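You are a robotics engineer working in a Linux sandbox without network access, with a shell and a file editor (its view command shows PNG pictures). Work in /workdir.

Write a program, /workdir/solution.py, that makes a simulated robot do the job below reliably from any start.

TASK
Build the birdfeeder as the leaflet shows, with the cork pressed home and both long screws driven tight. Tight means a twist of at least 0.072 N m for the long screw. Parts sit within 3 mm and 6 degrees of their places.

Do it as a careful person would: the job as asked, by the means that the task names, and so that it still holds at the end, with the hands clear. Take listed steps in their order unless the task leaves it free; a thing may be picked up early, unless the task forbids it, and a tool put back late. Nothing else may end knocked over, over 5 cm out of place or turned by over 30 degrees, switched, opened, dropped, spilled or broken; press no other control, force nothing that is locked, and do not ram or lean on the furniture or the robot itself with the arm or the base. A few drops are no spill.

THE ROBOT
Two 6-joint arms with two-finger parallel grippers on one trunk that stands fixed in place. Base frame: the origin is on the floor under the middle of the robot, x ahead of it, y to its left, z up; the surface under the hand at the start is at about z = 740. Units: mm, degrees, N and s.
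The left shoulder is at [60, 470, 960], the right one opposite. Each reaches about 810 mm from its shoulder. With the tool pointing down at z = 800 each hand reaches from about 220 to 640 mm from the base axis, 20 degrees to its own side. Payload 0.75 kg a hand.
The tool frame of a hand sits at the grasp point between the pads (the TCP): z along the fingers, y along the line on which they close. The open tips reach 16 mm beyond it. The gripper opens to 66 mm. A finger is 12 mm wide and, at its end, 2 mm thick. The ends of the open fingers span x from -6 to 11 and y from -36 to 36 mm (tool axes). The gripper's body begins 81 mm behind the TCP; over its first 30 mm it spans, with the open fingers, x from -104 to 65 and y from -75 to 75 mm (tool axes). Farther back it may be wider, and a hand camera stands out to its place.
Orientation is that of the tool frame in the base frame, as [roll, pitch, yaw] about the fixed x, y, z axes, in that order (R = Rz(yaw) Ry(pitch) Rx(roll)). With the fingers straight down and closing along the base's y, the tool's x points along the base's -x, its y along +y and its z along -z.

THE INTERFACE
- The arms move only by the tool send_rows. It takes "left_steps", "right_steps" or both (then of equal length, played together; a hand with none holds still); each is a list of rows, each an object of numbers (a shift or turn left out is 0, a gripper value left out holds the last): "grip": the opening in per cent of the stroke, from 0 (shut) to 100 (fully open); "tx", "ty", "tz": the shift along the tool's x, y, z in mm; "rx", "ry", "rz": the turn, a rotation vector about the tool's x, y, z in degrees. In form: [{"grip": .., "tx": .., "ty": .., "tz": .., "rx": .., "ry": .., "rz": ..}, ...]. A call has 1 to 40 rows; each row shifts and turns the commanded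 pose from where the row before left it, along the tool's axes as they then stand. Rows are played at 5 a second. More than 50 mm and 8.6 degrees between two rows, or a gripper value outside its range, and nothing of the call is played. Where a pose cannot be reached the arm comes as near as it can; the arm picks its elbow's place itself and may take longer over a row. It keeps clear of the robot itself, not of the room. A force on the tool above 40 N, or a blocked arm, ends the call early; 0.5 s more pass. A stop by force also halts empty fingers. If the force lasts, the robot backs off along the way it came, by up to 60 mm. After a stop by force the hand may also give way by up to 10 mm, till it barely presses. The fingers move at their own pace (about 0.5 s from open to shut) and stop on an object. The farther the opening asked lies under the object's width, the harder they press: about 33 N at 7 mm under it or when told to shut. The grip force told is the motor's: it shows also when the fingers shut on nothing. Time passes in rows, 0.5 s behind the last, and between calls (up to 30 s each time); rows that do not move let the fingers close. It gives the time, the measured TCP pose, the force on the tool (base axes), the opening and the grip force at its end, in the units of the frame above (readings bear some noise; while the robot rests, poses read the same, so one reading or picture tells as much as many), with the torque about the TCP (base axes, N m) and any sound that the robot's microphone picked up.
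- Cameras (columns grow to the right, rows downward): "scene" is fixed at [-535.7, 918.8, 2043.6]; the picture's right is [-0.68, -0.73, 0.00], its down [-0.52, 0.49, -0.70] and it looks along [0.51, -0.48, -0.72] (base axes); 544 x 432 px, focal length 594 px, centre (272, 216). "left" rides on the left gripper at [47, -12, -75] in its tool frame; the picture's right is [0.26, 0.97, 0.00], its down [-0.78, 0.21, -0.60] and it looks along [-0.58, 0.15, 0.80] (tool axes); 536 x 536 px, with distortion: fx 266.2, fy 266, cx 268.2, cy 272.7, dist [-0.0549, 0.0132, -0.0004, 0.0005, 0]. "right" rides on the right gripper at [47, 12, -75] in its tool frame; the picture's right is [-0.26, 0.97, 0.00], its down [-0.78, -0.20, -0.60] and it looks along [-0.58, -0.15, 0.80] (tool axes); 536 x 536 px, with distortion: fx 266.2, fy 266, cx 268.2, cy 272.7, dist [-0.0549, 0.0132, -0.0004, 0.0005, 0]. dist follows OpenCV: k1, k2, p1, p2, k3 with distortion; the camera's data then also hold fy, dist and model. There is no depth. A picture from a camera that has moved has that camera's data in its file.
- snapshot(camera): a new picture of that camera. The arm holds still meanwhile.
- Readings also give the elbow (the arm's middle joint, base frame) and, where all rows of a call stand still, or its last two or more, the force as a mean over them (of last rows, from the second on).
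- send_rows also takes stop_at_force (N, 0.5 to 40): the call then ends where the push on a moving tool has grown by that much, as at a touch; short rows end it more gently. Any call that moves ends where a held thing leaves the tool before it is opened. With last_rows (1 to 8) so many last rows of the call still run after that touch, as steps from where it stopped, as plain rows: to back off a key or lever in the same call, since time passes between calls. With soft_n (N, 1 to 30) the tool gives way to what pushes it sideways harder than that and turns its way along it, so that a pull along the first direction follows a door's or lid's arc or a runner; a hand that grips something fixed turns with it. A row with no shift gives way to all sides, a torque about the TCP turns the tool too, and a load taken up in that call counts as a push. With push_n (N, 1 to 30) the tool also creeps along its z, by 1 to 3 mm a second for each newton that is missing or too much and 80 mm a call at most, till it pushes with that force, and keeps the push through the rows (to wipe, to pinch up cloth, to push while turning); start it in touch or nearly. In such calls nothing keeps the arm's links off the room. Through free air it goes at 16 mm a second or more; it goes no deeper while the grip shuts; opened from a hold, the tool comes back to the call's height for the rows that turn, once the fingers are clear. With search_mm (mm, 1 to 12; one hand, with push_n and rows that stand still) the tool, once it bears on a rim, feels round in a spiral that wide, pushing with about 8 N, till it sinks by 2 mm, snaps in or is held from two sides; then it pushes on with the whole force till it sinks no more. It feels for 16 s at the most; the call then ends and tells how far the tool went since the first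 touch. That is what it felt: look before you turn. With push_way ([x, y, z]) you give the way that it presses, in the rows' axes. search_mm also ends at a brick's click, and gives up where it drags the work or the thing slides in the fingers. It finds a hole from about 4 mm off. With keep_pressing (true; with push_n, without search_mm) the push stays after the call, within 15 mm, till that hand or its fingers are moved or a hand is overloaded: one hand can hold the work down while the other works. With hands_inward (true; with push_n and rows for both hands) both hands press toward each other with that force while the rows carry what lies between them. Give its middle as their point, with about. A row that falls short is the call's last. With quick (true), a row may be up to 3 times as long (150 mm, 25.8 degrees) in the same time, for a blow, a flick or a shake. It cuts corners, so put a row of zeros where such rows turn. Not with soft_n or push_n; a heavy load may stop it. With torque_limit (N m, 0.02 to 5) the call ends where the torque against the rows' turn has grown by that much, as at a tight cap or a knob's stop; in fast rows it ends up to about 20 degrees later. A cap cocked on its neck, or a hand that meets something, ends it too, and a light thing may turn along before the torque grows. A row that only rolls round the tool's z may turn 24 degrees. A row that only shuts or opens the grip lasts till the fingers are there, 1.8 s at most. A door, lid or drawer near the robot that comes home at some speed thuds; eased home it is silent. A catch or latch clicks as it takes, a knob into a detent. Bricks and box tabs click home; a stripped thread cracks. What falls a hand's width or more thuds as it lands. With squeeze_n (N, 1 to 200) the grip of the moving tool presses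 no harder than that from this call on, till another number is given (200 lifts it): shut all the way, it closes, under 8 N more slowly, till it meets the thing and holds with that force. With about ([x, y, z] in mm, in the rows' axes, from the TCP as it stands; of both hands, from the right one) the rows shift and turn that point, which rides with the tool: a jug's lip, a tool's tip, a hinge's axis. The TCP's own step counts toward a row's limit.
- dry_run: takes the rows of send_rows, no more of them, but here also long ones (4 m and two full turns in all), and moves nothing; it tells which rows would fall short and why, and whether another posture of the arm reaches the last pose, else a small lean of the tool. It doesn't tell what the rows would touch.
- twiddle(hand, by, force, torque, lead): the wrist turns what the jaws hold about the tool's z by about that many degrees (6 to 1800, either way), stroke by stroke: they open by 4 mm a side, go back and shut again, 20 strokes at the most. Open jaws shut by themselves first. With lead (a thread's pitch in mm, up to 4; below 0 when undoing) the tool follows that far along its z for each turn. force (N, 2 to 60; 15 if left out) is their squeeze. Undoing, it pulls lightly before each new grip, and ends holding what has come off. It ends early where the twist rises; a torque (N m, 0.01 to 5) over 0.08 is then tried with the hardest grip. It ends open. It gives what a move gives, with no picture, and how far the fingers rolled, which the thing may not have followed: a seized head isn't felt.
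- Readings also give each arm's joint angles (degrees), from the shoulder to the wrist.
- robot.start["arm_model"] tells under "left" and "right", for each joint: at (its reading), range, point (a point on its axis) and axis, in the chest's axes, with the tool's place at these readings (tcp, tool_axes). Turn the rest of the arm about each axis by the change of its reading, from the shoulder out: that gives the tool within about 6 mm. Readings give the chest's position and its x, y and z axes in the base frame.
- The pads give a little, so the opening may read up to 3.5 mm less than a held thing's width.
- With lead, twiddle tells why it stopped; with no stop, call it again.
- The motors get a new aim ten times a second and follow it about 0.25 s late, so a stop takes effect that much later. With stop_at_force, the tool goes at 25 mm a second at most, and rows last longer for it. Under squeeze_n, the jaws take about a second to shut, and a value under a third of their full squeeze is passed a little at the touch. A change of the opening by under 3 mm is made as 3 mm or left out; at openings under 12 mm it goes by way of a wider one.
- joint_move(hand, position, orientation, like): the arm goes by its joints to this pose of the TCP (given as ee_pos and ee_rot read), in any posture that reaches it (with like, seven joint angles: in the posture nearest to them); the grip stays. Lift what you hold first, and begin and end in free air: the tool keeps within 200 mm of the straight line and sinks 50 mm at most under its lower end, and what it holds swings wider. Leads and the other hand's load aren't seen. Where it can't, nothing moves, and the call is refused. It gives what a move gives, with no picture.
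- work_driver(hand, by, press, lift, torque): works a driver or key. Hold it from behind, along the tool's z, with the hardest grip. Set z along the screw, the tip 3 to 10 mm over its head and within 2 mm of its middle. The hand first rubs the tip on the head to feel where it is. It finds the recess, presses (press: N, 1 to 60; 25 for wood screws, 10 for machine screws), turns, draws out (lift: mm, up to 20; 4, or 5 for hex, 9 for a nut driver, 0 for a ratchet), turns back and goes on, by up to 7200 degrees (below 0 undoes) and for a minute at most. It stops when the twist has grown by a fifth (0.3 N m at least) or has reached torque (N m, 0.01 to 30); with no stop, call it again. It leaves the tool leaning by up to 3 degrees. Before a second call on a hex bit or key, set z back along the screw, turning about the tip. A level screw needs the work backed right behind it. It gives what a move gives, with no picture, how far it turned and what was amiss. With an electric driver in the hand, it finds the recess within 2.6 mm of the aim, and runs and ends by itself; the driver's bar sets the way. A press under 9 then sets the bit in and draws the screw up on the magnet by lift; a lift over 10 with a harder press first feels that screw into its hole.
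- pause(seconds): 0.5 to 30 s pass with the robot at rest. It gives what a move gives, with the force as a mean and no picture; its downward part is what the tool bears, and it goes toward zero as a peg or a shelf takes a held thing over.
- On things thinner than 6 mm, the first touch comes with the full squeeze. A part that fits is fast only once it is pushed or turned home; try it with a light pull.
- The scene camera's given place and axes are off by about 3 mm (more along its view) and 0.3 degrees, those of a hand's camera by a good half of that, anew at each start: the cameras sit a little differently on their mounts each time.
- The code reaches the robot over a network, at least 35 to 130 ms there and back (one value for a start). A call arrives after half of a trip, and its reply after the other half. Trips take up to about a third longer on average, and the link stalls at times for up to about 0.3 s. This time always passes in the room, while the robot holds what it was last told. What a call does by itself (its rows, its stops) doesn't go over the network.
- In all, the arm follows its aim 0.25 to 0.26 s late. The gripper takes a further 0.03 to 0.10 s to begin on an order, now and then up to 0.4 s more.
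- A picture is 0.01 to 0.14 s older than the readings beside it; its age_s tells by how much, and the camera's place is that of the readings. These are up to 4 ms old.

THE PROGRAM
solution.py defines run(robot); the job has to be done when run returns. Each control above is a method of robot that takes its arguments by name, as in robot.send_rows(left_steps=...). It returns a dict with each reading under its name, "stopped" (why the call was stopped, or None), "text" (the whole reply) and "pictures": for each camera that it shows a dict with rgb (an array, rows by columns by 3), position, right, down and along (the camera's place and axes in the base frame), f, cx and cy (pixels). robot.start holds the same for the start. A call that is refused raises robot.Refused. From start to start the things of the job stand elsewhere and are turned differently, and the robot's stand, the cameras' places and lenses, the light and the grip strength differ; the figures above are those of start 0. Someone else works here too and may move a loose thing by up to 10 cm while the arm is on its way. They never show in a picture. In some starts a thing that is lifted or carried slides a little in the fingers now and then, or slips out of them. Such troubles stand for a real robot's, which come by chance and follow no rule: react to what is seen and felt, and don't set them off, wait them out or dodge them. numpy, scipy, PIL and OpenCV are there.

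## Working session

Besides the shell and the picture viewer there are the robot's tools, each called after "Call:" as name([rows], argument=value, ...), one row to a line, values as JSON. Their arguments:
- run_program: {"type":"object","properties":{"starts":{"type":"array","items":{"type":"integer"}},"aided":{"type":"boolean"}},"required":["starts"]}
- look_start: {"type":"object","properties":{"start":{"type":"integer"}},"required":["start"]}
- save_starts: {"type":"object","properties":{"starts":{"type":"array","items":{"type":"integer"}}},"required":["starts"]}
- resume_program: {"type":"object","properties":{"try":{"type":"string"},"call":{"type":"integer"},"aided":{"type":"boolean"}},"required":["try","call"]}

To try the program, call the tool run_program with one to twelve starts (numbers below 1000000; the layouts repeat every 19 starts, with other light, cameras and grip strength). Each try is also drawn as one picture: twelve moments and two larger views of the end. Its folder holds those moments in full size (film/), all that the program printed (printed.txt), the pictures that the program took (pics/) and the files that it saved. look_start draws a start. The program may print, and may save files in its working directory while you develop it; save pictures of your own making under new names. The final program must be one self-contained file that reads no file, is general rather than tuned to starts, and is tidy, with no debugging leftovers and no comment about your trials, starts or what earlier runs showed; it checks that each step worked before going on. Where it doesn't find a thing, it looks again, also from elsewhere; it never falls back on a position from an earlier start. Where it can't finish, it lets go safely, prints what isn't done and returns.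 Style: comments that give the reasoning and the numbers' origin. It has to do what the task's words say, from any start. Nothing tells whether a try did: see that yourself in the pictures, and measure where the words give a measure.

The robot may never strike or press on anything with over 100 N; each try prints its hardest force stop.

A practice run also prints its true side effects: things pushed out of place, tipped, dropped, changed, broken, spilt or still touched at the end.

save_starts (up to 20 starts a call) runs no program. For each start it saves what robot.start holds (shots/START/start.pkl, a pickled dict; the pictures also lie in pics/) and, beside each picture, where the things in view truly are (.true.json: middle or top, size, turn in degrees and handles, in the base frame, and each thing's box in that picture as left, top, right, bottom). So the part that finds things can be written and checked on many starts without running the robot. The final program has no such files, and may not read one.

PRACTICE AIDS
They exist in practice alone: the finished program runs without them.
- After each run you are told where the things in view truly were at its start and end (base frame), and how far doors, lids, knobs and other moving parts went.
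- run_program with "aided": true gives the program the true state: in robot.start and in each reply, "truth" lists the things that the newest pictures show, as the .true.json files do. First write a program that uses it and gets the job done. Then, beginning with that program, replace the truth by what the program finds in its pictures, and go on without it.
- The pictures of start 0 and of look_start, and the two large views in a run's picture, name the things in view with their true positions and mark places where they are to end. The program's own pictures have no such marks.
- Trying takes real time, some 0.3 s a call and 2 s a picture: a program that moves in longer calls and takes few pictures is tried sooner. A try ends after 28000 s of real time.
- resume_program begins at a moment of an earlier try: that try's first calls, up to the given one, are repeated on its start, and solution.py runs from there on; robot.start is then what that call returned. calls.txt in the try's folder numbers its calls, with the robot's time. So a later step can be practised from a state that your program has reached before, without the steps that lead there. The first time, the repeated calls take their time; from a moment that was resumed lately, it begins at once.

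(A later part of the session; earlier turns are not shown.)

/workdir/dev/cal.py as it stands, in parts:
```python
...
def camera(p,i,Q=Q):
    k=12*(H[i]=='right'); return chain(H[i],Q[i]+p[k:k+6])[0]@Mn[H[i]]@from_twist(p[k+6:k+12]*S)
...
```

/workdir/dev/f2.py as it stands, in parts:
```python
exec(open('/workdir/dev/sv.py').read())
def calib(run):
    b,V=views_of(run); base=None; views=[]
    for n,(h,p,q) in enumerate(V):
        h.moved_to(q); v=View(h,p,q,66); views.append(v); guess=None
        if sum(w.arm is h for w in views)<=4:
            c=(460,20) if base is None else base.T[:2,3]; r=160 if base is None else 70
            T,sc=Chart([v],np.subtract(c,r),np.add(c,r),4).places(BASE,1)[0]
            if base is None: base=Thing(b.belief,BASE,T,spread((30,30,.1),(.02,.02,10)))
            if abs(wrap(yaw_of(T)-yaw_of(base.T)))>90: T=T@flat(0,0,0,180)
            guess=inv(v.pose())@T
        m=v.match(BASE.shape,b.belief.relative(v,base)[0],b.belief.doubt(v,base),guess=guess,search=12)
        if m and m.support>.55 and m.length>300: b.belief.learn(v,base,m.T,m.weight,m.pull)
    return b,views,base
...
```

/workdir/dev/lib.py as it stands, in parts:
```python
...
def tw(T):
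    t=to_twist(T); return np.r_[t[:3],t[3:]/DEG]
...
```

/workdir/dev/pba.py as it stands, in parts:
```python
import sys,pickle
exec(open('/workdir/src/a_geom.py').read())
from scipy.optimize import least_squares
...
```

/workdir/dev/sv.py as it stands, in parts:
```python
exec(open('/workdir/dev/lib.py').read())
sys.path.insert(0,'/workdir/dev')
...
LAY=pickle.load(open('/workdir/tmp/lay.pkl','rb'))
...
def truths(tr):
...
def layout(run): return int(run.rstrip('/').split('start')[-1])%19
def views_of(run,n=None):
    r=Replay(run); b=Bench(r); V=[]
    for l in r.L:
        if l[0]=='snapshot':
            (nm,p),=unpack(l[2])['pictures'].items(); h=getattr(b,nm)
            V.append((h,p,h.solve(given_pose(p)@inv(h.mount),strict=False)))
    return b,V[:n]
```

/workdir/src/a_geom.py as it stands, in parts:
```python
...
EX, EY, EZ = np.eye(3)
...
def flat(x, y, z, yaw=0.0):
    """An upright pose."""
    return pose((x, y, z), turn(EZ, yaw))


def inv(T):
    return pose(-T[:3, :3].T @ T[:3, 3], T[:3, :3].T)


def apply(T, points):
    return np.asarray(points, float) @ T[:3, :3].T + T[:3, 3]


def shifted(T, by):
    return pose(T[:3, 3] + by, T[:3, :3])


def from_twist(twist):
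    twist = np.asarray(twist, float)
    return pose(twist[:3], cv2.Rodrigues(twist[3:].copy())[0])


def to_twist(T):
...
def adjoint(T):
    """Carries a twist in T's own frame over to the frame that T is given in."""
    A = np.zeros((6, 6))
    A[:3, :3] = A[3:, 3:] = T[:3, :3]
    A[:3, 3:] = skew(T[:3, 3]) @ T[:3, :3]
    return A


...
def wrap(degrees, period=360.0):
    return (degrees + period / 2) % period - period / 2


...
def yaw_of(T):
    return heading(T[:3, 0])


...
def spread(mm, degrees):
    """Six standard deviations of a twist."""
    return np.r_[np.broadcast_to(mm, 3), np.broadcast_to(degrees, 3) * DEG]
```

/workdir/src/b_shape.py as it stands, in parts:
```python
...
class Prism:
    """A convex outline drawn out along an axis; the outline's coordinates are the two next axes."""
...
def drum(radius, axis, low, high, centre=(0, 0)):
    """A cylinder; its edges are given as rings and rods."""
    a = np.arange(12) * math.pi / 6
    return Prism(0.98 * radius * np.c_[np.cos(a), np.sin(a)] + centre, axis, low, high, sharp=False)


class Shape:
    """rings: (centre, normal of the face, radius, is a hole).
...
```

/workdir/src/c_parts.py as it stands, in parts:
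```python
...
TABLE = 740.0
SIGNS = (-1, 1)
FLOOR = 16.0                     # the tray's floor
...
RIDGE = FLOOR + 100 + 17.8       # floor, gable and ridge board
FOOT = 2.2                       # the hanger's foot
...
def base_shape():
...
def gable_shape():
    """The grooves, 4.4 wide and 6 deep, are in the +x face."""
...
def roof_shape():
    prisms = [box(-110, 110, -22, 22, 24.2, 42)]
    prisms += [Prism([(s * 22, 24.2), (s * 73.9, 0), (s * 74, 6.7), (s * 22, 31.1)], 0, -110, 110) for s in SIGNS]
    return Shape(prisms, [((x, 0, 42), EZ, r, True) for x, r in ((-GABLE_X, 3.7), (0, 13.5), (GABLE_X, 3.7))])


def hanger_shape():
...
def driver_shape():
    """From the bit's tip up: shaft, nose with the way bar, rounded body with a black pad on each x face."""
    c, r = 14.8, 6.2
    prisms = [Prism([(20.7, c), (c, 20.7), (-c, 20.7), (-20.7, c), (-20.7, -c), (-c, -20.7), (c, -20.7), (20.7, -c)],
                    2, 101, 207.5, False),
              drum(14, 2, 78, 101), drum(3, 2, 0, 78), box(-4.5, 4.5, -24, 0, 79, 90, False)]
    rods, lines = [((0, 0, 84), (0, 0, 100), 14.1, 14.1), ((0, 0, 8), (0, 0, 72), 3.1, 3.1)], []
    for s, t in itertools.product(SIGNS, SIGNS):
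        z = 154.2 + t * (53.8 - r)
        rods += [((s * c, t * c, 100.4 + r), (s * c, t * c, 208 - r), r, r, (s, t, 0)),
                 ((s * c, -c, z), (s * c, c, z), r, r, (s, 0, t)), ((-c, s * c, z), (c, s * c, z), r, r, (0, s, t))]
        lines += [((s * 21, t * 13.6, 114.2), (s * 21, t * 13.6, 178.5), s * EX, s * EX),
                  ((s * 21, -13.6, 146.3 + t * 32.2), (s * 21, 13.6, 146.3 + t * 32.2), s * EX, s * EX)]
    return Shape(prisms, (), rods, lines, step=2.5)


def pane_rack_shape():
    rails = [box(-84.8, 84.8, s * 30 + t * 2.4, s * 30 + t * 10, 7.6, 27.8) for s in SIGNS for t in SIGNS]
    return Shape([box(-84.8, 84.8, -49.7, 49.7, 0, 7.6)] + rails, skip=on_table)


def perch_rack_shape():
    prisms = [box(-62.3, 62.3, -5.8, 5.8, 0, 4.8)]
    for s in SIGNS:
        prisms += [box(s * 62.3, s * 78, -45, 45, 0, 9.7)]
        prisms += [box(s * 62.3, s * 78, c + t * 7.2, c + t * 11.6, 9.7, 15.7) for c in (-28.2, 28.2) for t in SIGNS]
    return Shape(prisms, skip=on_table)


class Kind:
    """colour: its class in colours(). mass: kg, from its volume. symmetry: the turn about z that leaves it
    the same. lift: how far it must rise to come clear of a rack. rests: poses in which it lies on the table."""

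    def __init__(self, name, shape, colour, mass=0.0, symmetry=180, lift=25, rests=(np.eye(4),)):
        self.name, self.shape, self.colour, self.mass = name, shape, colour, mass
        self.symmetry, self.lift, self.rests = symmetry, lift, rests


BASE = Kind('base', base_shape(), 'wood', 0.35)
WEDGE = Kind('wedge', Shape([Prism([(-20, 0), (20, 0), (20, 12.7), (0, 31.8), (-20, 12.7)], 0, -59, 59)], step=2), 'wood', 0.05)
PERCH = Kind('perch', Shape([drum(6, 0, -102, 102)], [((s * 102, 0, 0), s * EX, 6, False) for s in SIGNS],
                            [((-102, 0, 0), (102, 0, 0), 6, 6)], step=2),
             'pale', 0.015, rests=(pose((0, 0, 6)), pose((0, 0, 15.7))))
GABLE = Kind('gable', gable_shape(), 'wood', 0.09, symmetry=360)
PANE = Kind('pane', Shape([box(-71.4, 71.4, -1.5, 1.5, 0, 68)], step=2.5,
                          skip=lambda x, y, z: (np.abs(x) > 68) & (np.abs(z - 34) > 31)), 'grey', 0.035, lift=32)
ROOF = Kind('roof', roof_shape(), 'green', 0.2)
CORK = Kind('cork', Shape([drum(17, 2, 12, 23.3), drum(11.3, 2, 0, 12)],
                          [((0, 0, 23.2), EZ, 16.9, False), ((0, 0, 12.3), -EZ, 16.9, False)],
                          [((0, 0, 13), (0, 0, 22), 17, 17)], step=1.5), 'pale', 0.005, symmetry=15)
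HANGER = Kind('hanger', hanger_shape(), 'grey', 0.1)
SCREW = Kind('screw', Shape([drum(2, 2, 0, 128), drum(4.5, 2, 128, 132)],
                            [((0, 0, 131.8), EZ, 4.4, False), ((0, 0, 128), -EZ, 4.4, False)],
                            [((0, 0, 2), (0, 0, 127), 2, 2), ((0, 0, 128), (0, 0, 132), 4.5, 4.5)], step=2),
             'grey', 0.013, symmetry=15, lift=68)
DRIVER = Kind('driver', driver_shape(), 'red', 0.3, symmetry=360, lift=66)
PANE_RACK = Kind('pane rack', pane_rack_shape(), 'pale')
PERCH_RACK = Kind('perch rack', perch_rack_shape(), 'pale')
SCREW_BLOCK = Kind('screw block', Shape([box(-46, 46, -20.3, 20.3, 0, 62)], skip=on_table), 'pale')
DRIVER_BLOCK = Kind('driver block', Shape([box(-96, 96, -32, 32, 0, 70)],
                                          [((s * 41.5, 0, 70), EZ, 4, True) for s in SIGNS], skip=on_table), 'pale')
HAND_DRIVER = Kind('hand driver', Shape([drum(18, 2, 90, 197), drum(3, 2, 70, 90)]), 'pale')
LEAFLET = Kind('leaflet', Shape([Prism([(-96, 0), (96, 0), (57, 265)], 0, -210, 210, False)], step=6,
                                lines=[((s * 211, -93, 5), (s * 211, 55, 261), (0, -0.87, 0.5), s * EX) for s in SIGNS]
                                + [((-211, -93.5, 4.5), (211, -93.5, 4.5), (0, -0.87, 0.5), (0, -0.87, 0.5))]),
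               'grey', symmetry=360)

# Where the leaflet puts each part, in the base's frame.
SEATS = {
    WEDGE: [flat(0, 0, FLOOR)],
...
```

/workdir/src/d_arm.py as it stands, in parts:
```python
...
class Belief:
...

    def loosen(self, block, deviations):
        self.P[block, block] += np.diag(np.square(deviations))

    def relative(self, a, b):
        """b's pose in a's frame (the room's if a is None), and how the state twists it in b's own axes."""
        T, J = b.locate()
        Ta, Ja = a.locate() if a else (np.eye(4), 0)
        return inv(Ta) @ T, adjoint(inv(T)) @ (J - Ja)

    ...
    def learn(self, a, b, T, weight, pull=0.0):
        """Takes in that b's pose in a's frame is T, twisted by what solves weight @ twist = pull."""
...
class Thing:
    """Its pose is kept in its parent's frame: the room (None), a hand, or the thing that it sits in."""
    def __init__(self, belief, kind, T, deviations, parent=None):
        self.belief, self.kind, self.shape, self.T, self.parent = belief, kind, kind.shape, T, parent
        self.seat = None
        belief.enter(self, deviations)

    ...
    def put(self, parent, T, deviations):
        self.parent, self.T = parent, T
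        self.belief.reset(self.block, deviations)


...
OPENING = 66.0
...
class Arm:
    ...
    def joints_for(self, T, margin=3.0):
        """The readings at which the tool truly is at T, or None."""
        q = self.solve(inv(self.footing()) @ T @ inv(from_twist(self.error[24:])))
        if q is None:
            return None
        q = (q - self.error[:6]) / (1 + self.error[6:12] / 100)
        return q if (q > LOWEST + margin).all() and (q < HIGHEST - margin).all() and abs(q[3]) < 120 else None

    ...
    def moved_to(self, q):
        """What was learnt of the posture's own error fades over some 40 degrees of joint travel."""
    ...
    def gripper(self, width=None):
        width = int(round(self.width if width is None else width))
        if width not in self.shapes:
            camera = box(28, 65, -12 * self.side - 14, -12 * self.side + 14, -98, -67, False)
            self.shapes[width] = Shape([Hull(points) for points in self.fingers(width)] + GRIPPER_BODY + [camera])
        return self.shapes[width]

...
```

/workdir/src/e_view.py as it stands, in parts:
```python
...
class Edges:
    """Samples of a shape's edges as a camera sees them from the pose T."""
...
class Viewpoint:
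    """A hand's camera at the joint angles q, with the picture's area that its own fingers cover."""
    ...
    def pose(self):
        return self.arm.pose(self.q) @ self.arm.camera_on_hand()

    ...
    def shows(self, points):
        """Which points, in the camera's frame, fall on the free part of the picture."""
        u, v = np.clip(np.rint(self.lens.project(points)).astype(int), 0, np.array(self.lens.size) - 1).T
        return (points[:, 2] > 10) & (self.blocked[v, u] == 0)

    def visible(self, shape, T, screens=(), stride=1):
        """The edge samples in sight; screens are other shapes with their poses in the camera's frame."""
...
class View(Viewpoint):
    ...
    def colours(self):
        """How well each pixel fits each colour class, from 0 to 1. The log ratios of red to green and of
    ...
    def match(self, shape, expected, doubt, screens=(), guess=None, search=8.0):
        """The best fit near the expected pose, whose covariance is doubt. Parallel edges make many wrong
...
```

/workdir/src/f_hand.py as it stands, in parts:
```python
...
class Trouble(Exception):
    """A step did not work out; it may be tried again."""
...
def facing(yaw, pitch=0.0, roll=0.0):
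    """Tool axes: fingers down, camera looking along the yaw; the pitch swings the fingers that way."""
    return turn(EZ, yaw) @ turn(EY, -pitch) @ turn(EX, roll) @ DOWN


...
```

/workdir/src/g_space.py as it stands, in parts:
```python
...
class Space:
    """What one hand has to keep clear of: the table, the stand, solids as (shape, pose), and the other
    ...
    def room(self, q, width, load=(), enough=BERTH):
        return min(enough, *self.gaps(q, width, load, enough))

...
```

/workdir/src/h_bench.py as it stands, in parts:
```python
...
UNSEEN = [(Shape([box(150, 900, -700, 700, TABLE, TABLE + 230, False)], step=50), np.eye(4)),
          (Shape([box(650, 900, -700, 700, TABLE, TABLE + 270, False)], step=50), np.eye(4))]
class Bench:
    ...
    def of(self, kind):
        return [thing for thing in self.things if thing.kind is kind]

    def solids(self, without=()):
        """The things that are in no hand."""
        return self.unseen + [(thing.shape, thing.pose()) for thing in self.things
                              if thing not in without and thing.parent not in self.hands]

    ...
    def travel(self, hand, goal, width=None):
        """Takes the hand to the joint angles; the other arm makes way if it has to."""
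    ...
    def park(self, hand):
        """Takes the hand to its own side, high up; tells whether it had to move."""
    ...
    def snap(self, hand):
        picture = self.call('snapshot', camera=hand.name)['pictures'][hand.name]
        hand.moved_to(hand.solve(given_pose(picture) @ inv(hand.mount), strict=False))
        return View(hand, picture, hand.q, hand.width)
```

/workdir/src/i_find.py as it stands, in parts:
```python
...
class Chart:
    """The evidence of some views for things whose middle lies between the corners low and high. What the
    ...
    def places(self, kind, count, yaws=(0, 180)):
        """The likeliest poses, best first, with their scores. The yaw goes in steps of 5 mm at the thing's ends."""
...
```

```bash
cd /workdir && sed -i 's/np.add(c,r),4)/np.add(c,r),blur=4)/' dev/f2.py && (python dev/f3.py 0 2 > tmp/o1 &  python dev/f3.py 1 2 > tmp/o2; wait); cat tmp/o1 tmp/o2 | sort
```

```text
19 14.8s leaf 741,188,-87:34 744,140,-87:32 | roof 29(2) 14x | drck 17x 15(3) | scck 22(6) 17x | peck 32(2) 8x | pack 8x 7x | drer 32(13) 27(6) | gale 24(3) 19(5) 8x | wege 52(2) 8x | pech 64(2) 55(2) 35x | cork 54(1) 10x | haer 24(0) 22x
20 14.7s leaf 750,287,-99:36 753,308,-99:36 | roof 33(1) 11x | drck 22x 21(4) | scck 22(4) 17x | peck 39(3) 8x | pack 11x 9x | drer 15(3) 12x | gale 33(2) 32(2) 9x | wege 51(5) 4x | pech 49(1) 49(1) 18x | cork 53(2) 6x | haer 22(3) 16x
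21 14.7s leaf 786,233,-85:37 783,266,-85:33 | roof 31(2) 18x | drck 24(4) 15x | scck 24(6) 16x | peck 33(5) 11x | pack 34(10) 13x | drer 6x 0x | gale 32(5) 25(2) 10x | wege 54(4) 0x | pech 53(2) 35(10) 32(16) | cork 42(0) 3x | haer 26(1) 18x
22 14.0s leaf 795,125,-88:34 795,83,-88:32 | roof 32(2) 7x | drck 15(3) 13x | scck 40(2) 14x | peck 27(2) 6x | pack 20(12) 9x | drer 5x 0x | gale 23(2) 22(3) 15x | wege 4x 4x | pech 51(1) 20x 19x | cork 58(1) 9x | haer 18(1) 16x
23 13.5s leaf 795,317,-91:34 792,242,-91:29 | roof 38(2) 11x | drck 22(3) 17x | scck 27(5) 13x | peck 31(4) 9x | pack 30(14) 13x | drer 1x 0x | gale 31(4) 30(7) 21x | wege 55(1) 1x | pech 64(4) 35(11) 32(16) | cork 61(1) 5x | haer 24(2) 16x
24 13.4s leaf 720,236,-97:38 723,251,-97:36 | roof 33(6) 18x | drck 19(2) 17x | scck 25(7) 24x | peck 34(4) 13x | pack 32(14) 12x | drer 5x 4x | gale 25(4) 20(4) 16x | wege 54(1) 1x | pech 59(5) 38(6) 32x | cork 59(1) 2x | haer 24(2) 17x
25 15.6s leaf 660,245,-85:30 675,56,-87:29 | roof 33(3) 7x | drck 14(5) 12x | scck 35(3) 14x | peck 33(4) 11x | pack 26(12) 23x | drer 1x 1x | gale 27(2) 8x 7x | wege 53(5) 10x | pech 67(1) 40(8) 30x | cork 58(2) 16x | haer 18x 16x
26 14.8s leaf 753,233,-92:32 750,161,-92:31 | roof 33(3) 10x | drck 19(3) 15x | scck 37(2) 16x | peck 39(4) 9x | pack 34(12) 13x | drer 7x 5x | gale 29(5) 25(5) 14x | wege 54(6) 0x | pech 61(4) 55(4) 5x | cork 46(2) 3x | haer 23(4) 16x
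27 15.6s leaf 792,242,-87:33 792,218,-87:32 | roof 34(5) 7x | drck 20(9) 17x | scck 26(1) 20x | peck 42(5) 10x | pack 32(9) 22x | drer 2x 2x | gale 32(6) 27(4) 7x | wege 44(4) 3x | pech 65(5) 57(1) 13x | cork 61(1) 1x | haer 22(1) 18x
28 14.9s leaf 654,212,-99:36 663,266,-99:35 | roof 25(2) 10x | drck 20(3) 15x | scck 27(6) 14x | peck 40(2) 10x | pack 26(13) 15x | drer 25x 5x | gale 26(3) 26(3) 12x | wege 53(3) 6x | pech 57(1) 57(2) 14x | cork 59(1) 12x | haer 19x 19x
```

```bash
cd /workdir && cat > dev/f4.py <<'E'
exec(open('/workdir/dev/f2.py').read())
def examine(views,known,kind,T):
    sights=[]
    for view in views:
        C=inv(view.pose()); screens=[(s,C@at) for s,at in known]
        rows=view.visible(kind.shape,C@T,screens,stride=4)
        if len(rows)>3: sights.append((Edges(view.lens,rows,C@T,4*kind.shape.step).share.sum(),view,C,screens))
    sights.sort(key=lambda s:-s[0]); fits=[]
    for _,view,C,screens in sights[:4]:
        m=view.match(kind.shape,C@T,np.diag(spread((4,4,1.5),(.4,.4,3))**2),screens)
        if m: fits.append((m.length,m.length/max(m.support,1e-3),to_twist(inv(C@T)@m.T)))
    if not fits: return 0,0,T
    L=sum(f[0] for f in fits)
    return L/(sum(f[1] for f in fits)+100),L,T@from_twist(sum(f[0]*f[2] for f in fits)/(L+1e-6)*(1,1,0,0,0,1))
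for run in sorted(glob.glob('/workdir/runs/012_*'))[int(sys.argv[1])::int(sys.argv[2])]:
    b,views,base=calib(run); tr=truths(LAY[layout(run)]); t0=time.time(); Tb=[T for k,T in tr if k is BASE][0]; off=base.T[:3,3]-Tb[:3,3]
    known=[(BASE.shape,base.T)]; out=[]
    P=Chart(views,(600,-100),(900,450),known,220).places(LEAFLET,4,(-120,-60)); E=[examine(views,known,LEAFLET,T) for T,s in P]
    out.append('leaf '+' '.join('%d,%d,%d:%d/%d'%(*e[2][:2,3],yaw_of(e[2]),100*s,100*e[0]) for (T,s),e in zip(P,E))); known.append((LEAFLET.shape,max(E,key=lambda e:e[0])[2]))
    for kind in (ROOF,DRIVER,DRIVER_BLOCK,SCREW_BLOCK,PERCH_RACK,GABLE,WEDGE,PANE_RACK,PERCH,CORK,HANGER):
        Ts=[shifted(T,off) for k,T in tr if k is kind]
        if kind in (PANE_RACK,HANGER,GABLE,DRIVER_BLOCK,SCREW_BLOCK):
            ch=Chart(views,(170,-500),(740,590),known); P=ch.places(kind,len(Ts)+3)
            if kind is GABLE: P=[(T@flat(0,0,0,a),s) for T,s in P[:2] for a in(0,180)]
            def err(T): return min((tw(inv(U)@T)[[0,1,5]] for U0 in Ts for U in ([U0] if kind is GABLE else [U0,U0@flat(0,0,0,180)])),key=lambda e:np.linalg.norm(e*(1,1,.3)))
            E=[examine(views,known,kind,T) for T,s in P]
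            out.append(kind.name[:2]+kind.name[-2:]+' '+' '.join('%d/%d/%d'%(100*s,100*e[0],e[1])+('(%d,%d,%d)'%tuple(err(e[2])) if np.linalg.norm(err(e[2]))<25 else 'x') for (T,s),e in zip(P,E)))
        known+=[(kind.shape,T) for T in Ts]
        if kind is DRIVER: known+=[(k.shape,shifted(T,off)) for k,T in tr if k is HAND_DRIVER]
        if kind is PANE_RACK: known+=[(k.shape,shifted(T,off)) for k,T in tr if k is PANE]
    print(run[-2:],'%.1fs'%(time.time()-t0),'\n   '.join(out),flush=True)
E
(python dev/f4.py 0 2 > tmp/o1 &  python dev/f4.py 1 2 > tmp/o2; wait); cat tmp/o1 tmp/o2
```

```text
19 15.3s leaf 740,184,-86:34/75 743,138,-87:32/44 738,236,-86:31/47 744,116,-86:29/43
   drck 24/48/632(0,1,0) 17/38/633x 15/34/568x 14/35/557x
   scck 22/53/506(-3,-2,0) 17/28/283x 15/30/307x 14/25/240x
   gale 24/44/905x 24/59/1059(1,-2,0) 22/47/862x 22/57/914(0,-1,0)
   pack 21/54/2438(0,1,0) 15/15/712x 9/21/842x 7/24/1023x
   haer 24/51/1155(0,0,0) 19/25/272x 18/29/230x 18/22/259x
21 14.6s leaf 785,229,-85:37/70 786,267,-86:33/47 788,187,-85:32/36 791,146,-85:29/37
   drck 27/50/719(0,4,0) 15/39/698x 13/31/568x 12/31/526x
   scck 29/47/497(0,-1,0) 17/36/387(-13,-1,0) 16/27/291x 16/27/262x
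   gale 32/46/801x 32/54/913(0,3,0) 25/50/783x 25/61/1051(-3,0,0)
   pack 34/56/2438(0,-1,0) 13/19/804x 11/23/1058x 7/19/825x
   haer 25/55/1221(0,1,0) 15/26/501x 15/25/512(1,-23,0) 14/23/423x
23 13.0s leaf 794,302,-91:34/62 791,241,-91:29/34 791,260,-91:28/35 788,184,-91:23/37
   drck 24/41/589(0,0,0) 18/28/419(0,18,0) 12/21/294x 12/21/289(-2,-16,0)
   scck 27/41/411(0,-3,0) 11/30/321x 10/32/346x 9/22/241x
   gale 31/49/865x 31/56/1104(-1,-2,0) 30/48/895x 30/57/1136(-1,-2,0)
   pack 30/46/1978(0,1,0) 13/23/824x 8/18/644x 8/16/816x
   haer 24/43/1105(0,-1,0) 16/20/357x 16/20/339x 16/21/315x
25 13.5s leaf 660,241,-86:30/49 673,56,-86:29/34 671,77,-86:28/36 666,164,-86:28/44
   drck 19/53/591(0,0,0) 12/35/562x 11/32/307x 11/22/429x
   scck 35/48/584(0,-3,1) 14/31/280x 13/32/337x 12/32/368x
   gale 27/48/682x 27/59/797(0,-1,0) 19/46/814x 19/60/966(0,-1,0)
   pack 27/58/2274(0,1,0) 24/27/1405x 15/22/1058x 13/19/970x
   haer 18/29/586x 17/21/391x 17/26/571x 16/23/635x
27 14.5s leaf 790,238,-87:33/72 790,236,-87:32/70 794,158,-87:30/34 795,125,-87:26/40
   drck 23/44/468(0,7,0) 15/28/438x 14/26/372x 14/27/414x
   scck 27/44/489(-1,0,0) 20/31/303x 13/25/218x 13/19/208x
   gale 32/38/600x 32/47/780(-4,2,0) 27/37/700x 27/46/794(2,5,0)
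   pack 32/45/1746(0,-2,0) 22/23/1099x 7/19/835x 7/18/856x
   haer 22/46/1002(-1,0,0) 15/22/424x 14/18/311x 14/18/347x
20 15.9s leaf 748,277,-100:36/67 752,298,-100:36/42 746,274,-100:33/68 736,219,-100:32/31
   drck 24/39/362(0,3,0) 22/42/613x 15/29/402x 15/28/370x
   scck 23/26/241x 22/40/330(-2,-1,0) 21/28/247x 16/35/288x
   gale 33/44/895x 33/53/947(-1,0,0) 32/43/790x 32/53/924(0,0,0)
   pack 26/49/1749(0,0,0) 19/26/1164x 12/20/938x 9/20/711x
   haer 22/46/955(0,0,0) 15/21/461x 15/21/410x 13/16/305x
22 12.9s leaf 795,116,-88:34/71 796,82,-88:32/40 792,171,-87:29/44 799,11,-88:27/43
   drck 24/51/559(-1,2,0) 13/31/426x 13/31/415x 13/29/421x
   scck 40/49/546(-2,-1,0) 14/36/318x 14/24/205x 14/34/338x
   gale 24/41/724x 24/51/795(0,0,0) 20/37/730x 20/48/838(0,0,0)
   pack 21/44/1770(0,0,0) 9/19/741x 9/18/813x 9/19/812x
   haer 18/40/570(0,0,0) 18/18/205x 16/21/359x 15/19/341x
24 13.4s leaf 719,227,-96:38/69 722,229,-96:36/63 724,276,-97:34/43 713,186,-97:32/33
   drck 24/44/596(0,0,0) 19/44/493(-2,-1,0) 15/36/558x 13/21/245x
   scck 25/49/430(0,-3,0) 24/29/265x 13/32/318x 13/27/271x
   gale 25/44/729x 25/53/1036(-2,-3,0) 20/47/667x 20/52/866(0,-3,0)
   pack 32/55/2333(0,1,0) 12/18/836x 12/20/868x 12/20/836x
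   haer 24/50/1186(0,-2,0) 17/41/950(6,-2,0) 16/43/1029(-5,-3,0) 15/23/514x
26 14.5s leaf 752,215,-91:32/66 750,159,-92:31/39 755,279,-91:30/40 751,210,-92:29/69
   drck 30/49/625(-1,4,0) 16/27/316x 15/25/465x 14/29/391x
   scck 37/49/528(-1,0,0) 16/24/229x 14/27/316x 13/24/253x
   gale 29/38/704x 29/49/785(-1,3,0) 26/36/519x 26/47/653(-1,3,0)
   pack 34/54/2628(0,-1,0) 13/27/1065x 8/16/601x 8/16/604x
   haer 23/53/1434(0,2,0) 23/22/559(-2,-23,0) 21/23/510x 18/20/482x
28 14.1s leaf 654,213,-99:36/30 662,261,-99:35/70 651,199,-99:35/33 660,254,-100:35/57
   drck 22/44/626(0,0,0) 15/24/352x 15/28/461x 14/24/359x
   scck 27/51/597(-2,-3,0) 14/26/250x 11/25/242x 11/23/239x
   gale 26/53/711x 26/60/992(0,-1,0) 26/46/722x 26/59/962(-1,-1,0)
   pack 26/46/1913(0,0,0) 14/22/1124x 11/19/931x 10/20/983x
   haer 19/49/801(0,0,0) 19/18/202x 19/15/167x 16/19/398x
```

```bash
cd /workdir && python - <<'E'
p='/workdir/src/d_arm.py'; s=open(p).read()
s=s.replace('''    def loosen(self, block, deviations):
        self.P[block, block] += np.diag(np.square(deviations))
''','''    def loosen(self, block, deviations):
        self.P[block, block] += np.diag(np.square(deviations)) if np.ndim(deviations) == 1 else deviations
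''')
s=s.replace('''        self.seat = None
        belief.enter''','''        self.seat = None     # its place in the base's frame, once it sits there
        self.lost = False
        belief.enter''')
open(p,'w').write(s)

p='/workdir/src/a_geom.py'; s=open(p).read()
s+='''

def scatter_about(frame, deviations):
    """The covariance of a twist that has these deviations at the frame's origin and along its axes."""
    A = adjoint(frame)
    return A @ np.diag(np.square(deviations)) @ A.T
'''
open(p,'w').write(s)

p='/workdir/src/c_parts.py'; s=open(p).read()
a=s.index("class Kind:"); b=s.index("# Where the leaflet puts")
s=s[:a]+'''class Kind:
    """colour: its class in View.colours. least: the support below which a fit is taken for chance, some 0.7
    of what a right one has. mass: kg, from its volume. symmetry: the turn about z that leaves it the same.
    lift: how far it must rise to come clear of a rack. entry: how deep it goes into its seat.
    rests: the poses in which it is found on the table."""

    def __init__(self, name, shape, colour, least, mass=0.0, symmetry=180, lift=25, entry=0, rests=(np.eye(4),)):
        self.name, self.shape, self.colour, self.least, self.mass = name, shape, colour, least, mass
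        self.symmetry, self.lift, self.entry, self.rests = symmetry, lift, entry, rests


BASE = Kind('base', base_shape(), 'wood', 0.45, 0.35)
WEDGE = Kind('wedge', Shape([Prism([(-20, 0), (20, 0), (20, 12.7), (0, 31.8), (-20, 12.7)], 0, -59, 59)], step=2),
             'wood', 0.2, 0.05, entry=9)
PERCH = Kind('perch', Shape([drum(6, 0, -102, 102)], [((s * 102, 0, 0), s * EX, 6, False) for s in SIGNS],
                            [((-102, 0, 0), (102, 0, 0), 6, 6)], step=2),
             'pale', 0.28, 0.015, entry=10, rests=(pose((0, 0, 6)), pose((0, 0, 15.7))))
GABLE = Kind('gable', gable_shape(), 'wood', 0.3, 0.09, symmetry=360, entry=9)
PANE = Kind('pane', Shape([box(-71.4, 71.4, -1.5, 1.5, 0, 68)], step=2.5,
                          skip=lambda x, y, z: (np.abs(x) > 68) & (np.abs(z - 34) > 31)),
            'grey', 0.22, 0.035, lift=32, entry=72)
ROOF = Kind('roof', roof_shape(), 'green', 0.4, 0.2, entry=6)
CORK = Kind('cork', Shape([drum(17, 2, 12, 23.3), drum(11.3, 2, 0, 12)],
                          [((0, 0, 23.2), EZ, 16.9, False), ((0, 0, 12.3), -EZ, 16.9, False)],
                          [((0, 0, 13), (0, 0, 22), 17, 17)], step=1.5), 'pale', 0.28, 0.005, symmetry=15, entry=12)
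HANGER = Kind('hanger', hanger_shape(), 'grey', 0.25, 0.1)
SCREW = Kind('screw', Shape([drum(2, 2, 0, 128), drum(4.5, 2, 128, 132)],
                            [((0, 0, 131.8), EZ, 4.4, False), ((0, 0, 128), -EZ, 4.4, False)],
                            [((0, 0, 2), (0, 0, 127), 2, 2), ((0, 0, 128), (0, 0, 132), 4.5, 4.5)], step=2),
             'grey', 0.18, 0.013, symmetry=15, lift=68, entry=RIDGE + FOOT - FLOOR)
DRIVER = Kind('driver', driver_shape(), 'red', 0.3, 0.3, lift=66, entry=52)
PANE_RACK = Kind('pane rack', pane_rack_shape(), 'pale', 0.33)
PERCH_RACK = Kind('perch rack', perch_rack_shape(), 'pale', 0.3)
SCREW_BLOCK = Kind('screw block', Shape([box(-46, 46, -20.3, 20.3, 0, 62)], skip=on_table), 'pale', 0.3)
DRIVER_BLOCK = Kind('driver block', Shape([box(-96, 96, -32, 32, 0, 70)],
                                          [((s * 41.5, 0, 70), EZ, 4, True) for s in SIGNS], skip=on_table), 'pale', 0.3)
HAND_DRIVER = Kind('hand driver', Shape([drum(18, 2, 90, 197), drum(3, 2, 70, 90)]), 'pale', 1.0)
LEAFLET = Kind('leaflet', Shape([Prism([(-96, 0), (96, 0), (57, 265)], 0, -210, 210, False)], step=6,
                                lines=[((s * 211, -93, 5), (s * 211, 55, 261), (0, -0.87, 0.5), s * EX) for s in SIGNS]
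                                + [((-211, -93.5, 4.5), (211, -93.5, 4.5), (0, -0.87, 0.5), (0, -0.87, 0.5))]),
               'grey', 0.3, symmetry=360)

'''+s[b:]
s=s.replace("box(-4.5, 4.5, -24, 0, 79, 90, False)","box(-4.5, 4.5, -24, 24, 79, 90, False)")
open(p,'w').write(s)

p='/workdir/src/h_bench.py'; s=open(p).read()
s+='''
    def add(self, kind, T, deviations, parent=None):
        self.things.append(Thing(self.belief, kind, T, deviations, parent))
        return self.things[-1]

    def screens(self, point, thing=None, postures={}):
        """What may hide the thing from a viewpoint: the other things and the other gripper, in the camera's frame."""
        other, back = self.other(point.arm), inv(point.pose())
        solids = [(t.shape, t.pose()) for t in self.things if t is not thing and not t.lost] + [(other.gripper(), other.pose())]
        return [(shape, back @ T) for shape, T in solids]

    def measure(self, view, thing, upset=None, guess=None):
        """Fits the thing in the view and learns from it; None if it is not seen there. upset: the covariance
        of a disturbance that it may have had, which is believed if it brings clearly more edges to fit."""
        screens = self.screens(view, thing)
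        expected, doubt = self.belief.relative(view, thing)[0], self.belief.doubt(view, thing)
        match = view.match(thing.shape, expected, doubt, screens, guess, 8 if guess is None else 12)
        moved = None if upset is None else view.match(thing.shape, expected, doubt + upset, screens)
        if moved and match and moved.length < 1.12 * match.length + 15:
            moved = None
        match = moved or match
        note('  see', view.arm.name[0], thing.kind.name, 'MOVED' if moved else '', match and '%.2f %d' % (match.support, match.length), match and tw(inv(expected) @ match.T))  # DEV
        if match is None or match.support < thing.kind.least or match.length < 30:
            return None
        if moved:
            self.belief.loosen(thing.block, upset)
        self.belief.learn(view, thing, match.T, match.weight, match.pull)
        return match
'''
s=s.replace("if thing not in without and thing.parent not in self.hands]","if thing not in without and thing.parent not in self.hands and not thing.lost]")
s=s.replace(", postures={}):","):")
open(p,'w').write(s)
p='/workdir/dev/lib.py'; s=open(p).read()
s+='''
NOTEF=[None]; CLOCK=[None]
def note(*a):
    c=CLOCK[0]
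    line=('%3d %4.0f '%(c.n,c.last['t']) if c else '')+' '.join(np.array2string(x,precision=1 if np.abs(x).max()>20 else 2,separator=' ').replace('  ',' ') if isinstance(x,np.ndarray) else '%.2f'%x if isinstance(x,float) else str(x) for x in a)
    if NOTEF[0]: NOTEF[0].write(line+'\\n'); NOTEF[0].flush()
    else: print(line)
'''
open(p,'w').write(s)
E
cat > src/j_survey.py <<'E'


# ----------------------------------------------------------------------------
# The survey: views from above, which calibrate the arms on the base and cover the table.
# ----------------------------------------------------------------------------
LOW, HIGH = (170, -500), (750, 590)   # the corners of the table's part that is within reach
CELLS = np.array([(x, y, TABLE + 15.0) for x in range(LOW[0] + 10, HIGH[0], 25) for y in range(LOW[1], HIGH[1], 25)])
# Large and plain things first: each hides its own edges from the search for the next.
STOCK = ((LEAFLET, 1), (ROOF, 1), (DRIVER, 1), (DRIVER_BLOCK, 1), (SCREW_BLOCK, 1), (PERCH_RACK, 1), (GABLE, 2), (WEDGE, 1),
         (PANE_RACK, 1), (PERCH, 2), (CORK, 1), (HANGER, 1))


def lying(kind, mm, degrees):
    """The deviations of a thing that rests on the table; a round one has no yaw to be unsure of."""
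    return spread((mm, mm, 0.2), (0.1, 0.1, degrees if kind.symmetry > 15 else 0.1))


class Survey:
    def __init__(self, bench):
        self.bench, self.views, self.base = bench, [], None
        self.seen = np.zeros(len(CELLS))
        self.outlooks = {hand: self.draw_outlooks(hand) for hand in bench.hands}

    def draw_outlooks(self, hand):
        """Viewpoints drawn at random high over the hand's side: joints, how well each cell shows, camera."""
        space, random, found = Space(hand, UNSEEN), np.random.default_rng(1), []
        point = Viewpoint(hand, hand.q, OPENING)
        while len(found) < 400:
            x, y, z, yaw, pitch, roll = random.uniform((200, -20, 1010, -130, -25, -20), (560, 560, 1090, 130, 35, 20))
            point.q = hand.joints_for(pose((x, y * hand.side, z), facing(yaw, pitch, roll)), margin=12)
            if point.q is not None and point.q[4] > 25 and abs(point.q[3]) < 70 and space.room(point.q, OPENING) >= BERTH:
                found.append((point.q, self.quality(point), point.pose()))
        return found

    @staticmethod
    def quality(point):
        """For each cell: 1 where a millimetre of it covers 0.6 pixels or more."""
        T = point.pose()
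        sight = CELLS - T[:3, 3]
        density = point.lens.focal[0] ** 2 * -sight[:, 2] / np.linalg.norm(sight, axis=1) ** 3
        return np.minimum(density / 0.6 ** 2, 1) * point.shows(apply(inv(T), CELLS))

    def view_from(self, hand, merit):
        """Takes a picture from the outlook of most merit for the way there. None is used twice."""
        outlooks = self.outlooks[hand]
        outlooks.sort(key=lambda outlook: merit(*outlook) / (1 + np.abs(outlook[0] - hand.q).max() / 250))
        self.bench.travel(hand, outlooks.pop()[0], OPENING)
        self.views.append(self.bench.snap(hand))
        self.seen += self.quality(self.views[-1])
        return self.views[-1]

    def calibrate(self, hand):
        """Four views of the base from unlike postures. Till then the camera may be 6 degrees off, so the
        base is searched for in each picture anew."""
        point, postures = Viewpoint(hand, hand.q, OPENING), []
        middle = np.linalg.norm(CELLS[:, :2] - (460, 20), axis=1) < 200

        def merit(q, cells, camera):
            if self.base is None:
                return np.minimum(cells, np.maximum(1.2 - self.seen, 0.1))[middle].sum()
            points = apply(inv(camera) @ self.base.T, BASE.shape.wire[::20])
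            unlike = min([80] + [np.linalg.norm((q - p) * (1, 1, 1, 1.5, 1.5, 0.5)) for p in postures])
            return point.shows(points).mean() ** 3 / np.linalg.norm(points.mean(0)) * unlike

        for _ in range(9):
            if self.sight_base(self.view_from(hand, merit)):
                postures.append(hand.q)
            if len(postures) == 4:
                return
        raise Trouble(f'the {hand.name} camera did not find the base')

    def sight_base(self, view):
        centre, span = (np.array([460, 20]), 200) if self.base is None else (self.base.T[:2, 3], 110)
        for T, _ in Chart([view], centre - span, centre + span, blur=4).places(BASE, 2):
            guess, doubt = inv(view.pose()) @ T, np.diag(spread(20, 5) ** 2)
            match = view.match(BASE.shape, guess, doubt, search=12)
            if match and match.support > 0.55 and match.length > 600:
                if self.base is None:
                    self.base = self.bench.add(BASE, T, lying(BASE, 30, 10))
                elif np.linalg.norm((T - self.base.T)[:2, 3]) > 45:
                    self.base.put(None, T, lying(BASE, 30, 10))
                turned = abs(wrap(yaw_of(T) - yaw_of(self.base.T))) > 90
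                return self.bench.measure(view, self.base, guess=match.T @ flat(0, 0, 0, 180 * turned))
        return None

    def cover(self, hand, wanted, worth):
        """More views while one brings that many cells nearer to what is wanted of each."""
        def gain(q, cells, camera):
            return np.minimum(cells, np.maximum(wanted - self.seen, 0)).sum()

        while max(gain(*outlook) for outlook in self.outlooks[hand]) > worth:
            view = self.view_from(hand, gain)
            if self.base.parent is None and not self.base.lost:
                self.bench.measure(view, self.base)

    def examine(self, kind, T):
        """The support that the four best views give to a thing near that pose, and the pose that they fit."""
        sights = []
        for view in self.views:
            expected, screens = inv(view.pose()) @ T, self.bench.screens(view)[:-1]
            rows = view.visible(kind.shape, expected, screens, stride=4)
            if len(rows) > 3:
                sights.append((Edges(view.lens, rows, expected, 4 * kind.shape.step).share.sum(), view, expected, screens))
        shown, due, twist = 1e-6, 100.0, np.zeros(6)
        for _, view, expected, screens in sorted(sights, key=lambda sight: -sight[0])[:4]:
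            match = view.match(kind.shape, expected, np.diag(spread((4, 4, 1.5), (0.4, 0.4, 3)) ** 2), screens)
            if match:
                shown, due = shown + match.length, due + match.length / max(match.support, 1e-3)
                twist += match.length * to_twist(inv(expected) @ match.T)
        return shown / due, T @ from_twist(twist / shown * (1, 1, 0, 0, 0, 1))

    def fits_in(self, kind, T):
        """No two things share a place, but for a driver's shaft and the hole in its block."""
        drivers = self.bench.of(DRIVER) if kind is DRIVER_BLOCK else []
        if drivers and np.abs(np.abs(apply(inv(T), drivers[0].pose()[:3, 3])[:2]) - (41.5, 0)).max() > 12:
            return False
        return all(gap(kind.shape, T, thing.shape, thing.pose(), 0) > -6
                   for thing in self.bench.things if not thing.lost and thing not in drivers)

    def find(self, kind, count, low=LOW, high=HIGH):
        """Up to that many poses of things of the kind that are not known yet."""
        known = [(thing.shape, thing.pose()) for thing in self.bench.things if not thing.lost]
        if kind is LEAFLET:
            places = Chart(self.views, (600, -100), (900, 450), known, reach=220).places(kind, 12, (-125, -55))
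        else:
            places = Chart(self.views, low, high, known).places(kind, 12)
        turns = {GABLE: (0, 180), DRIVER: (0, 90)}.get(kind, (0,))
        rated = []
        for T, score in places:
            # A clear favourite needs no rivals; the leaflet's long edge leaves it free to slide.
            sure = sum(support > 1.5 * kind.least for _, support, _ in rated) >= count
            if score < 0.04 or sure and score < (0.8 if kind is LEAFLET else 0.9) * places[count - 1][1]:
                break
            support, T = max((self.examine(kind, T @ flat(0, 0, 0, turn)) for turn in turns), key=lambda fit: fit[0])
            if support > kind.least and self.fits_in(kind, T):
                rated.append((score * support ** 2, support, T))
        found = []
        for merit, support, T in sorted(rated, key=lambda rating: -rating[0]):
            note('find', kind.name, merit / support ** 2, support, T[:3, 3], yaw_of(T))  # DEV
            if all(gap(kind.shape, T, kind.shape, other, 0) >= 0 and np.linalg.norm((T - other)[:3, 3]) > 10 for other in found):
                found.append(T)
        return found[:count]

    def fill(self, holder):
        """Racks and blocks tell where their contents stand; the close look before a grasp confirms it."""
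        add = self.bench.add
        if holder.kind is PANE_RACK:
            for s in SIGNS:
                add(PANE, pose((0, s * 30, 7.8)), spread((2, 0.5, 0.3), (1, 0.1, 0.3)), holder)
        elif holder.kind is SCREW_BLOCK:
            for s in SIGNS:
                add(SCREW, pose((s * 25, 0, 6)), spread(0.5, (0.7, 0.7, 0.1)), holder)
        elif holder.kind is DRIVER_BLOCK:
            driver, = self.bench.of(DRIVER)
            x = math.copysign(41.5, apply(inv(holder.T), driver.T[:3, 3])[0])
            driver.put(holder, pose((x, 0, 18)), spread(1, (0.7, 0.7, 3)))
            add(HAND_DRIVER, pose((-x, 0, 0)), spread(1, 1), holder)

    def take_stock(self):
        """Finds everything; while something is missing the table is covered more densely."""
        bench = self.bench
        bench.park(bench.right)
        for wanted in (1.8, 3.0, 4.2):
            for hand in bench.hands:
                if wanted < 2:
                    self.calibrate(hand)
                self.cover(hand, wanted * (CELLS[:, 1] > (0 if hand is bench.left else -np.inf)), 25)
                bench.park(hand)
            for kind, count in STOCK:
                if len(bench.of(kind)) < count and (kind is not DRIVER_BLOCK or bench.of(DRIVER)):
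                    for T in self.find(kind, count - len(bench.of(kind))):
                        self.fill(bench.add(kind, T, lying(kind, 3, 2)))
            missing = [kind.name for kind, count in STOCK if len(bench.of(kind)) < count]
            if not missing:
                bench.unseen = []
                return
        raise Trouble('not found: ' + ', '.join(missing))

    def find_again(self, thing):
        """Looks for a thing that is not where it was thought to be: around there first, then everywhere."""
        last, bench = thing.pose()[:2, 3], self.bench
        thing.lost, self.views, self.seen = True, [], np.zeros(len(CELLS))
        for reach, wanted in ((170, 1.8), (300, 2.5), (1200, 3.0)):
            near = np.abs(CELLS[:, :2] - last).max(1) < reach
            for hand in sorted(bench.hands, key=lambda hand: -hand.side * last[1]):
                if hand.held is None:
                    self.cover(hand, wanted * near, 0.08 * min(near.sum(), 300))
            for T in self.find(thing.kind, 1, np.maximum(last - reach, LOW), np.minimum(last + reach, HIGH)):
                thing.put(None, T, lying(thing.kind, 3, 2))
                thing.lost = False
                return
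        raise Trouble(f'the {thing.kind.name} is lost')
E
cat > dev/f5.py <<'E'
exec(open('/workdir/dev/sv.py').read())
NOTEF[0]=open('/workdir/tmp/f5_%s.txt'%sys.argv[1],'w')
for run in sorted(glob.glob('/workdir/runs/012_*'))[int(sys.argv[1])::int(sys.argv[2])]:
    b,V=views_of(run); tr=truths(LAY[layout(run)]); t0=time.time(); Tb=[T for k,T in tr if k is BASE][0]; note(run)
    Survey.draw_outlooks=lambda s,h:[]
    S=Survey(b); out=[]
    for h,p,q in V:
        h.moved_to(q); v=View(h,p,q,66); S.views.append(v)
        if sum(w.arm is h for w in S.views)<=4:
            if not S.sight_base(v): out.append('nobase')
        else: b.measure(v,S.base)
    off=S.base.T[:3,3]-Tb[:3,3]; t1=time.time()
    for kind,count in STOCK:
        for T in S.find(kind,count): S.fill(b.add(kind,T,lying(kind,3,2)))
        if len(b.of(kind))<count: out.append('MISSING '+kind.name)
    for k,U in tr:
        U=shifted(U,off); per=360 if k is GABLE else 180
        e=min([(np.linalg.norm((t.pose()-U)[:3,3]),0 if k.symmetry==15 else wrap(yaw_of(t.pose())-yaw_of(U),per)) for t in b.of(k)],default=(999,0))
        if e[0]>4 or abs(e[1])>3: out.append('%s %.0f %.0f'%(k.name,*e))
    print(run[-2:],'%.1fs %.1fs'%(t1-t0,time.time()-t1),off,b.of(LEAFLET)[0].T[:2,3].round(),out,flush=True)
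E
(python dev/f5.py 0 2 > tmp/o1 &  python dev/f5.py 1 2 > tmp/o2; wait); cat tmp/o1 tmp/o2 | sort
```

```text
19 5.2s 23.2s [-1.64  1.62 -0.01] [741. 185.] ['screw 4 0', 'screw 5 0', 'screw block 4 1']
20 4.9s 26.4s [ 0.92 -2.86 -0.01] [748. 278.] ['driver 4 -0', 'hand driver 5 -0', 'driver block 5 -0']
22 4.6s 26.7s [ 0.03 -0.31  0.  ] [795. 116.] ['perch 7 0']
24 4.8s 22.7s [ 4.34  4.98 -0.  ] [721. 227.] ['perch 12 0']
26 4.7s 21.1s [-2.2  -2.23  0.01] [753. 212.] ['driver 4 -0', 'hand driver 5 -0', 'driver block 5 -0']
28 4.5s 25.3s [-6.37  0.39 -0.02] [662. 260.] ['screw 4 0']Traceback (most recent call last):
  File "/workdir/dev/f5.py", line 14, in <module>
    for T in S.find(kind,count): S.fill(b.add(kind,T,lying(kind,3,2)))
                                 ~~~~~~^^^^^^^^^^^^^^^^^^^^^^^^^^^^^^^
  File "/workdir/src/j_survey.py", line 154, in fill
    driver, = self.bench.of(DRIVER)
    ^^^^^^^
ValueError: not enough values to unpack (expected 1, got 0)
```

```bash
cd /workdir && cat tmp/o1 tmp/o2 | sort; grep -n "find driver\|runs" tmp/f5_0.txt tmp/f5_1.txt | head -60; ls src
```

```text
19 5.2s 23.2s [-1.64  1.62 -0.01] [741. 185.] ['screw 4 0', 'screw 5 0', 'screw block 4 1']
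20 4.9s 26.4s [ 0.92 -2.86 -0.01] [748. 278.] ['driver 4 -0', 'hand driver 5 -0', 'driver block 5 -0']
22 4.6s 26.7s [ 0.03 -0.31  0.  ] [795. 116.] ['perch 7 0']
24 4.8s 22.7s [ 4.34  4.98 -0.  ] [721. 227.] ['perch 12 0']
26 4.7s 21.1s [-2.2  -2.23  0.01] [753. 212.] ['driver 4 -0', 'hand driver 5 -0', 'driver block 5 -0']
28 4.5s 25.3s [-6.37  0.39 -0.02] [662. 260.] ['screw 4 0']
tmp/f5_0.txt:1:/workdir/runs/012_start19
tmp/f5_0.txt:24:find driver 0.31 0.38 [ 477.4 -329.5 740. ] 177.87
tmp/f5_0.txt:25:find driver block 0.21 0.46 [ 478.3 -372.8 740. ] 90.37
tmp/f5_0.txt:36:/workdir/runs/012_start21
tmp/f5_0.txt:57:find driver block 0.24 0.42 [ 529. -378.1 740. ] 89.51
tmp/f5_0.txt:58:find driver block 0.16 0.39 [476.4 283.3 740. ] 89.71
tmp/f5_0.txt:59:find driver block 0.13 0.33 [494.3 231.6 740. ] 89.18
tmp/f5_0.txt:60:find driver block 0.12 0.31 [499.5 238. 740. ] 89.05
tmp/f5_1.txt:1:/workdir/runs/012_start20
tmp/f5_1.txt:22:find driver 0.15 0.38 [ 533.2 -333.2 740. ] 87.77
tmp/f5_1.txt:23:find driver block 0.20 0.40 [ 526.1 -379.4 740. ] 89.89
tmp/f5_1.txt:45:/workdir/runs/012_start22
tmp/f5_1.txt:65:find driver 0.46 0.33 [ 531.2 -382.7 740. ] 177.70
tmp/f5_1.txt:66:find driver block 0.20 0.48 [ 527.2 -425.6 740. ] 89.91
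tmp/f5_1.txt:83:/workdir/runs/012_start24
tmp/f5_1.txt:102:find driver 0.33 0.40 [ 542.5 -276.5 740. ] 90.63
tmp/f5_1.txt:103:find driver block 0.22 0.41 [ 535.4 -319.1 740. ] 90.58
tmp/f5_1.txt:104:find driver block 0.19 0.36 [ 534.8 -324.1 740. ] 90.12
tmp/f5_1.txt:116:/workdir/runs/012_start26
tmp/f5_1.txt:137:find driver 0.49 0.35 [ 526.4 -333.2 740. ] -179.54
tmp/f5_1.txt:138:find driver block 0.24 0.46 [ 522.7 -377.5 740. ] 89.50
tmp/f5_1.txt:150:/workdir/runs/012_start28
tmp/f5_1.txt:171:find driver 0.33 0.34 [ 471.3 -378.9 740. ] 177.94
tmp/f5_1.txt:172:find driver 0.18 0.36 [ 476. -381. 740.] 89.49
tmp/f5_1.txt:173:find driver block 0.22 0.45 [ 474.7 -424.  740. ] 90.01
a_geom.py
b_shape.py
c_parts.py
d_arm.py
e_view.py
f_hand.py
g_space.py
h_bench.py
i_find.py
j_survey.py
```

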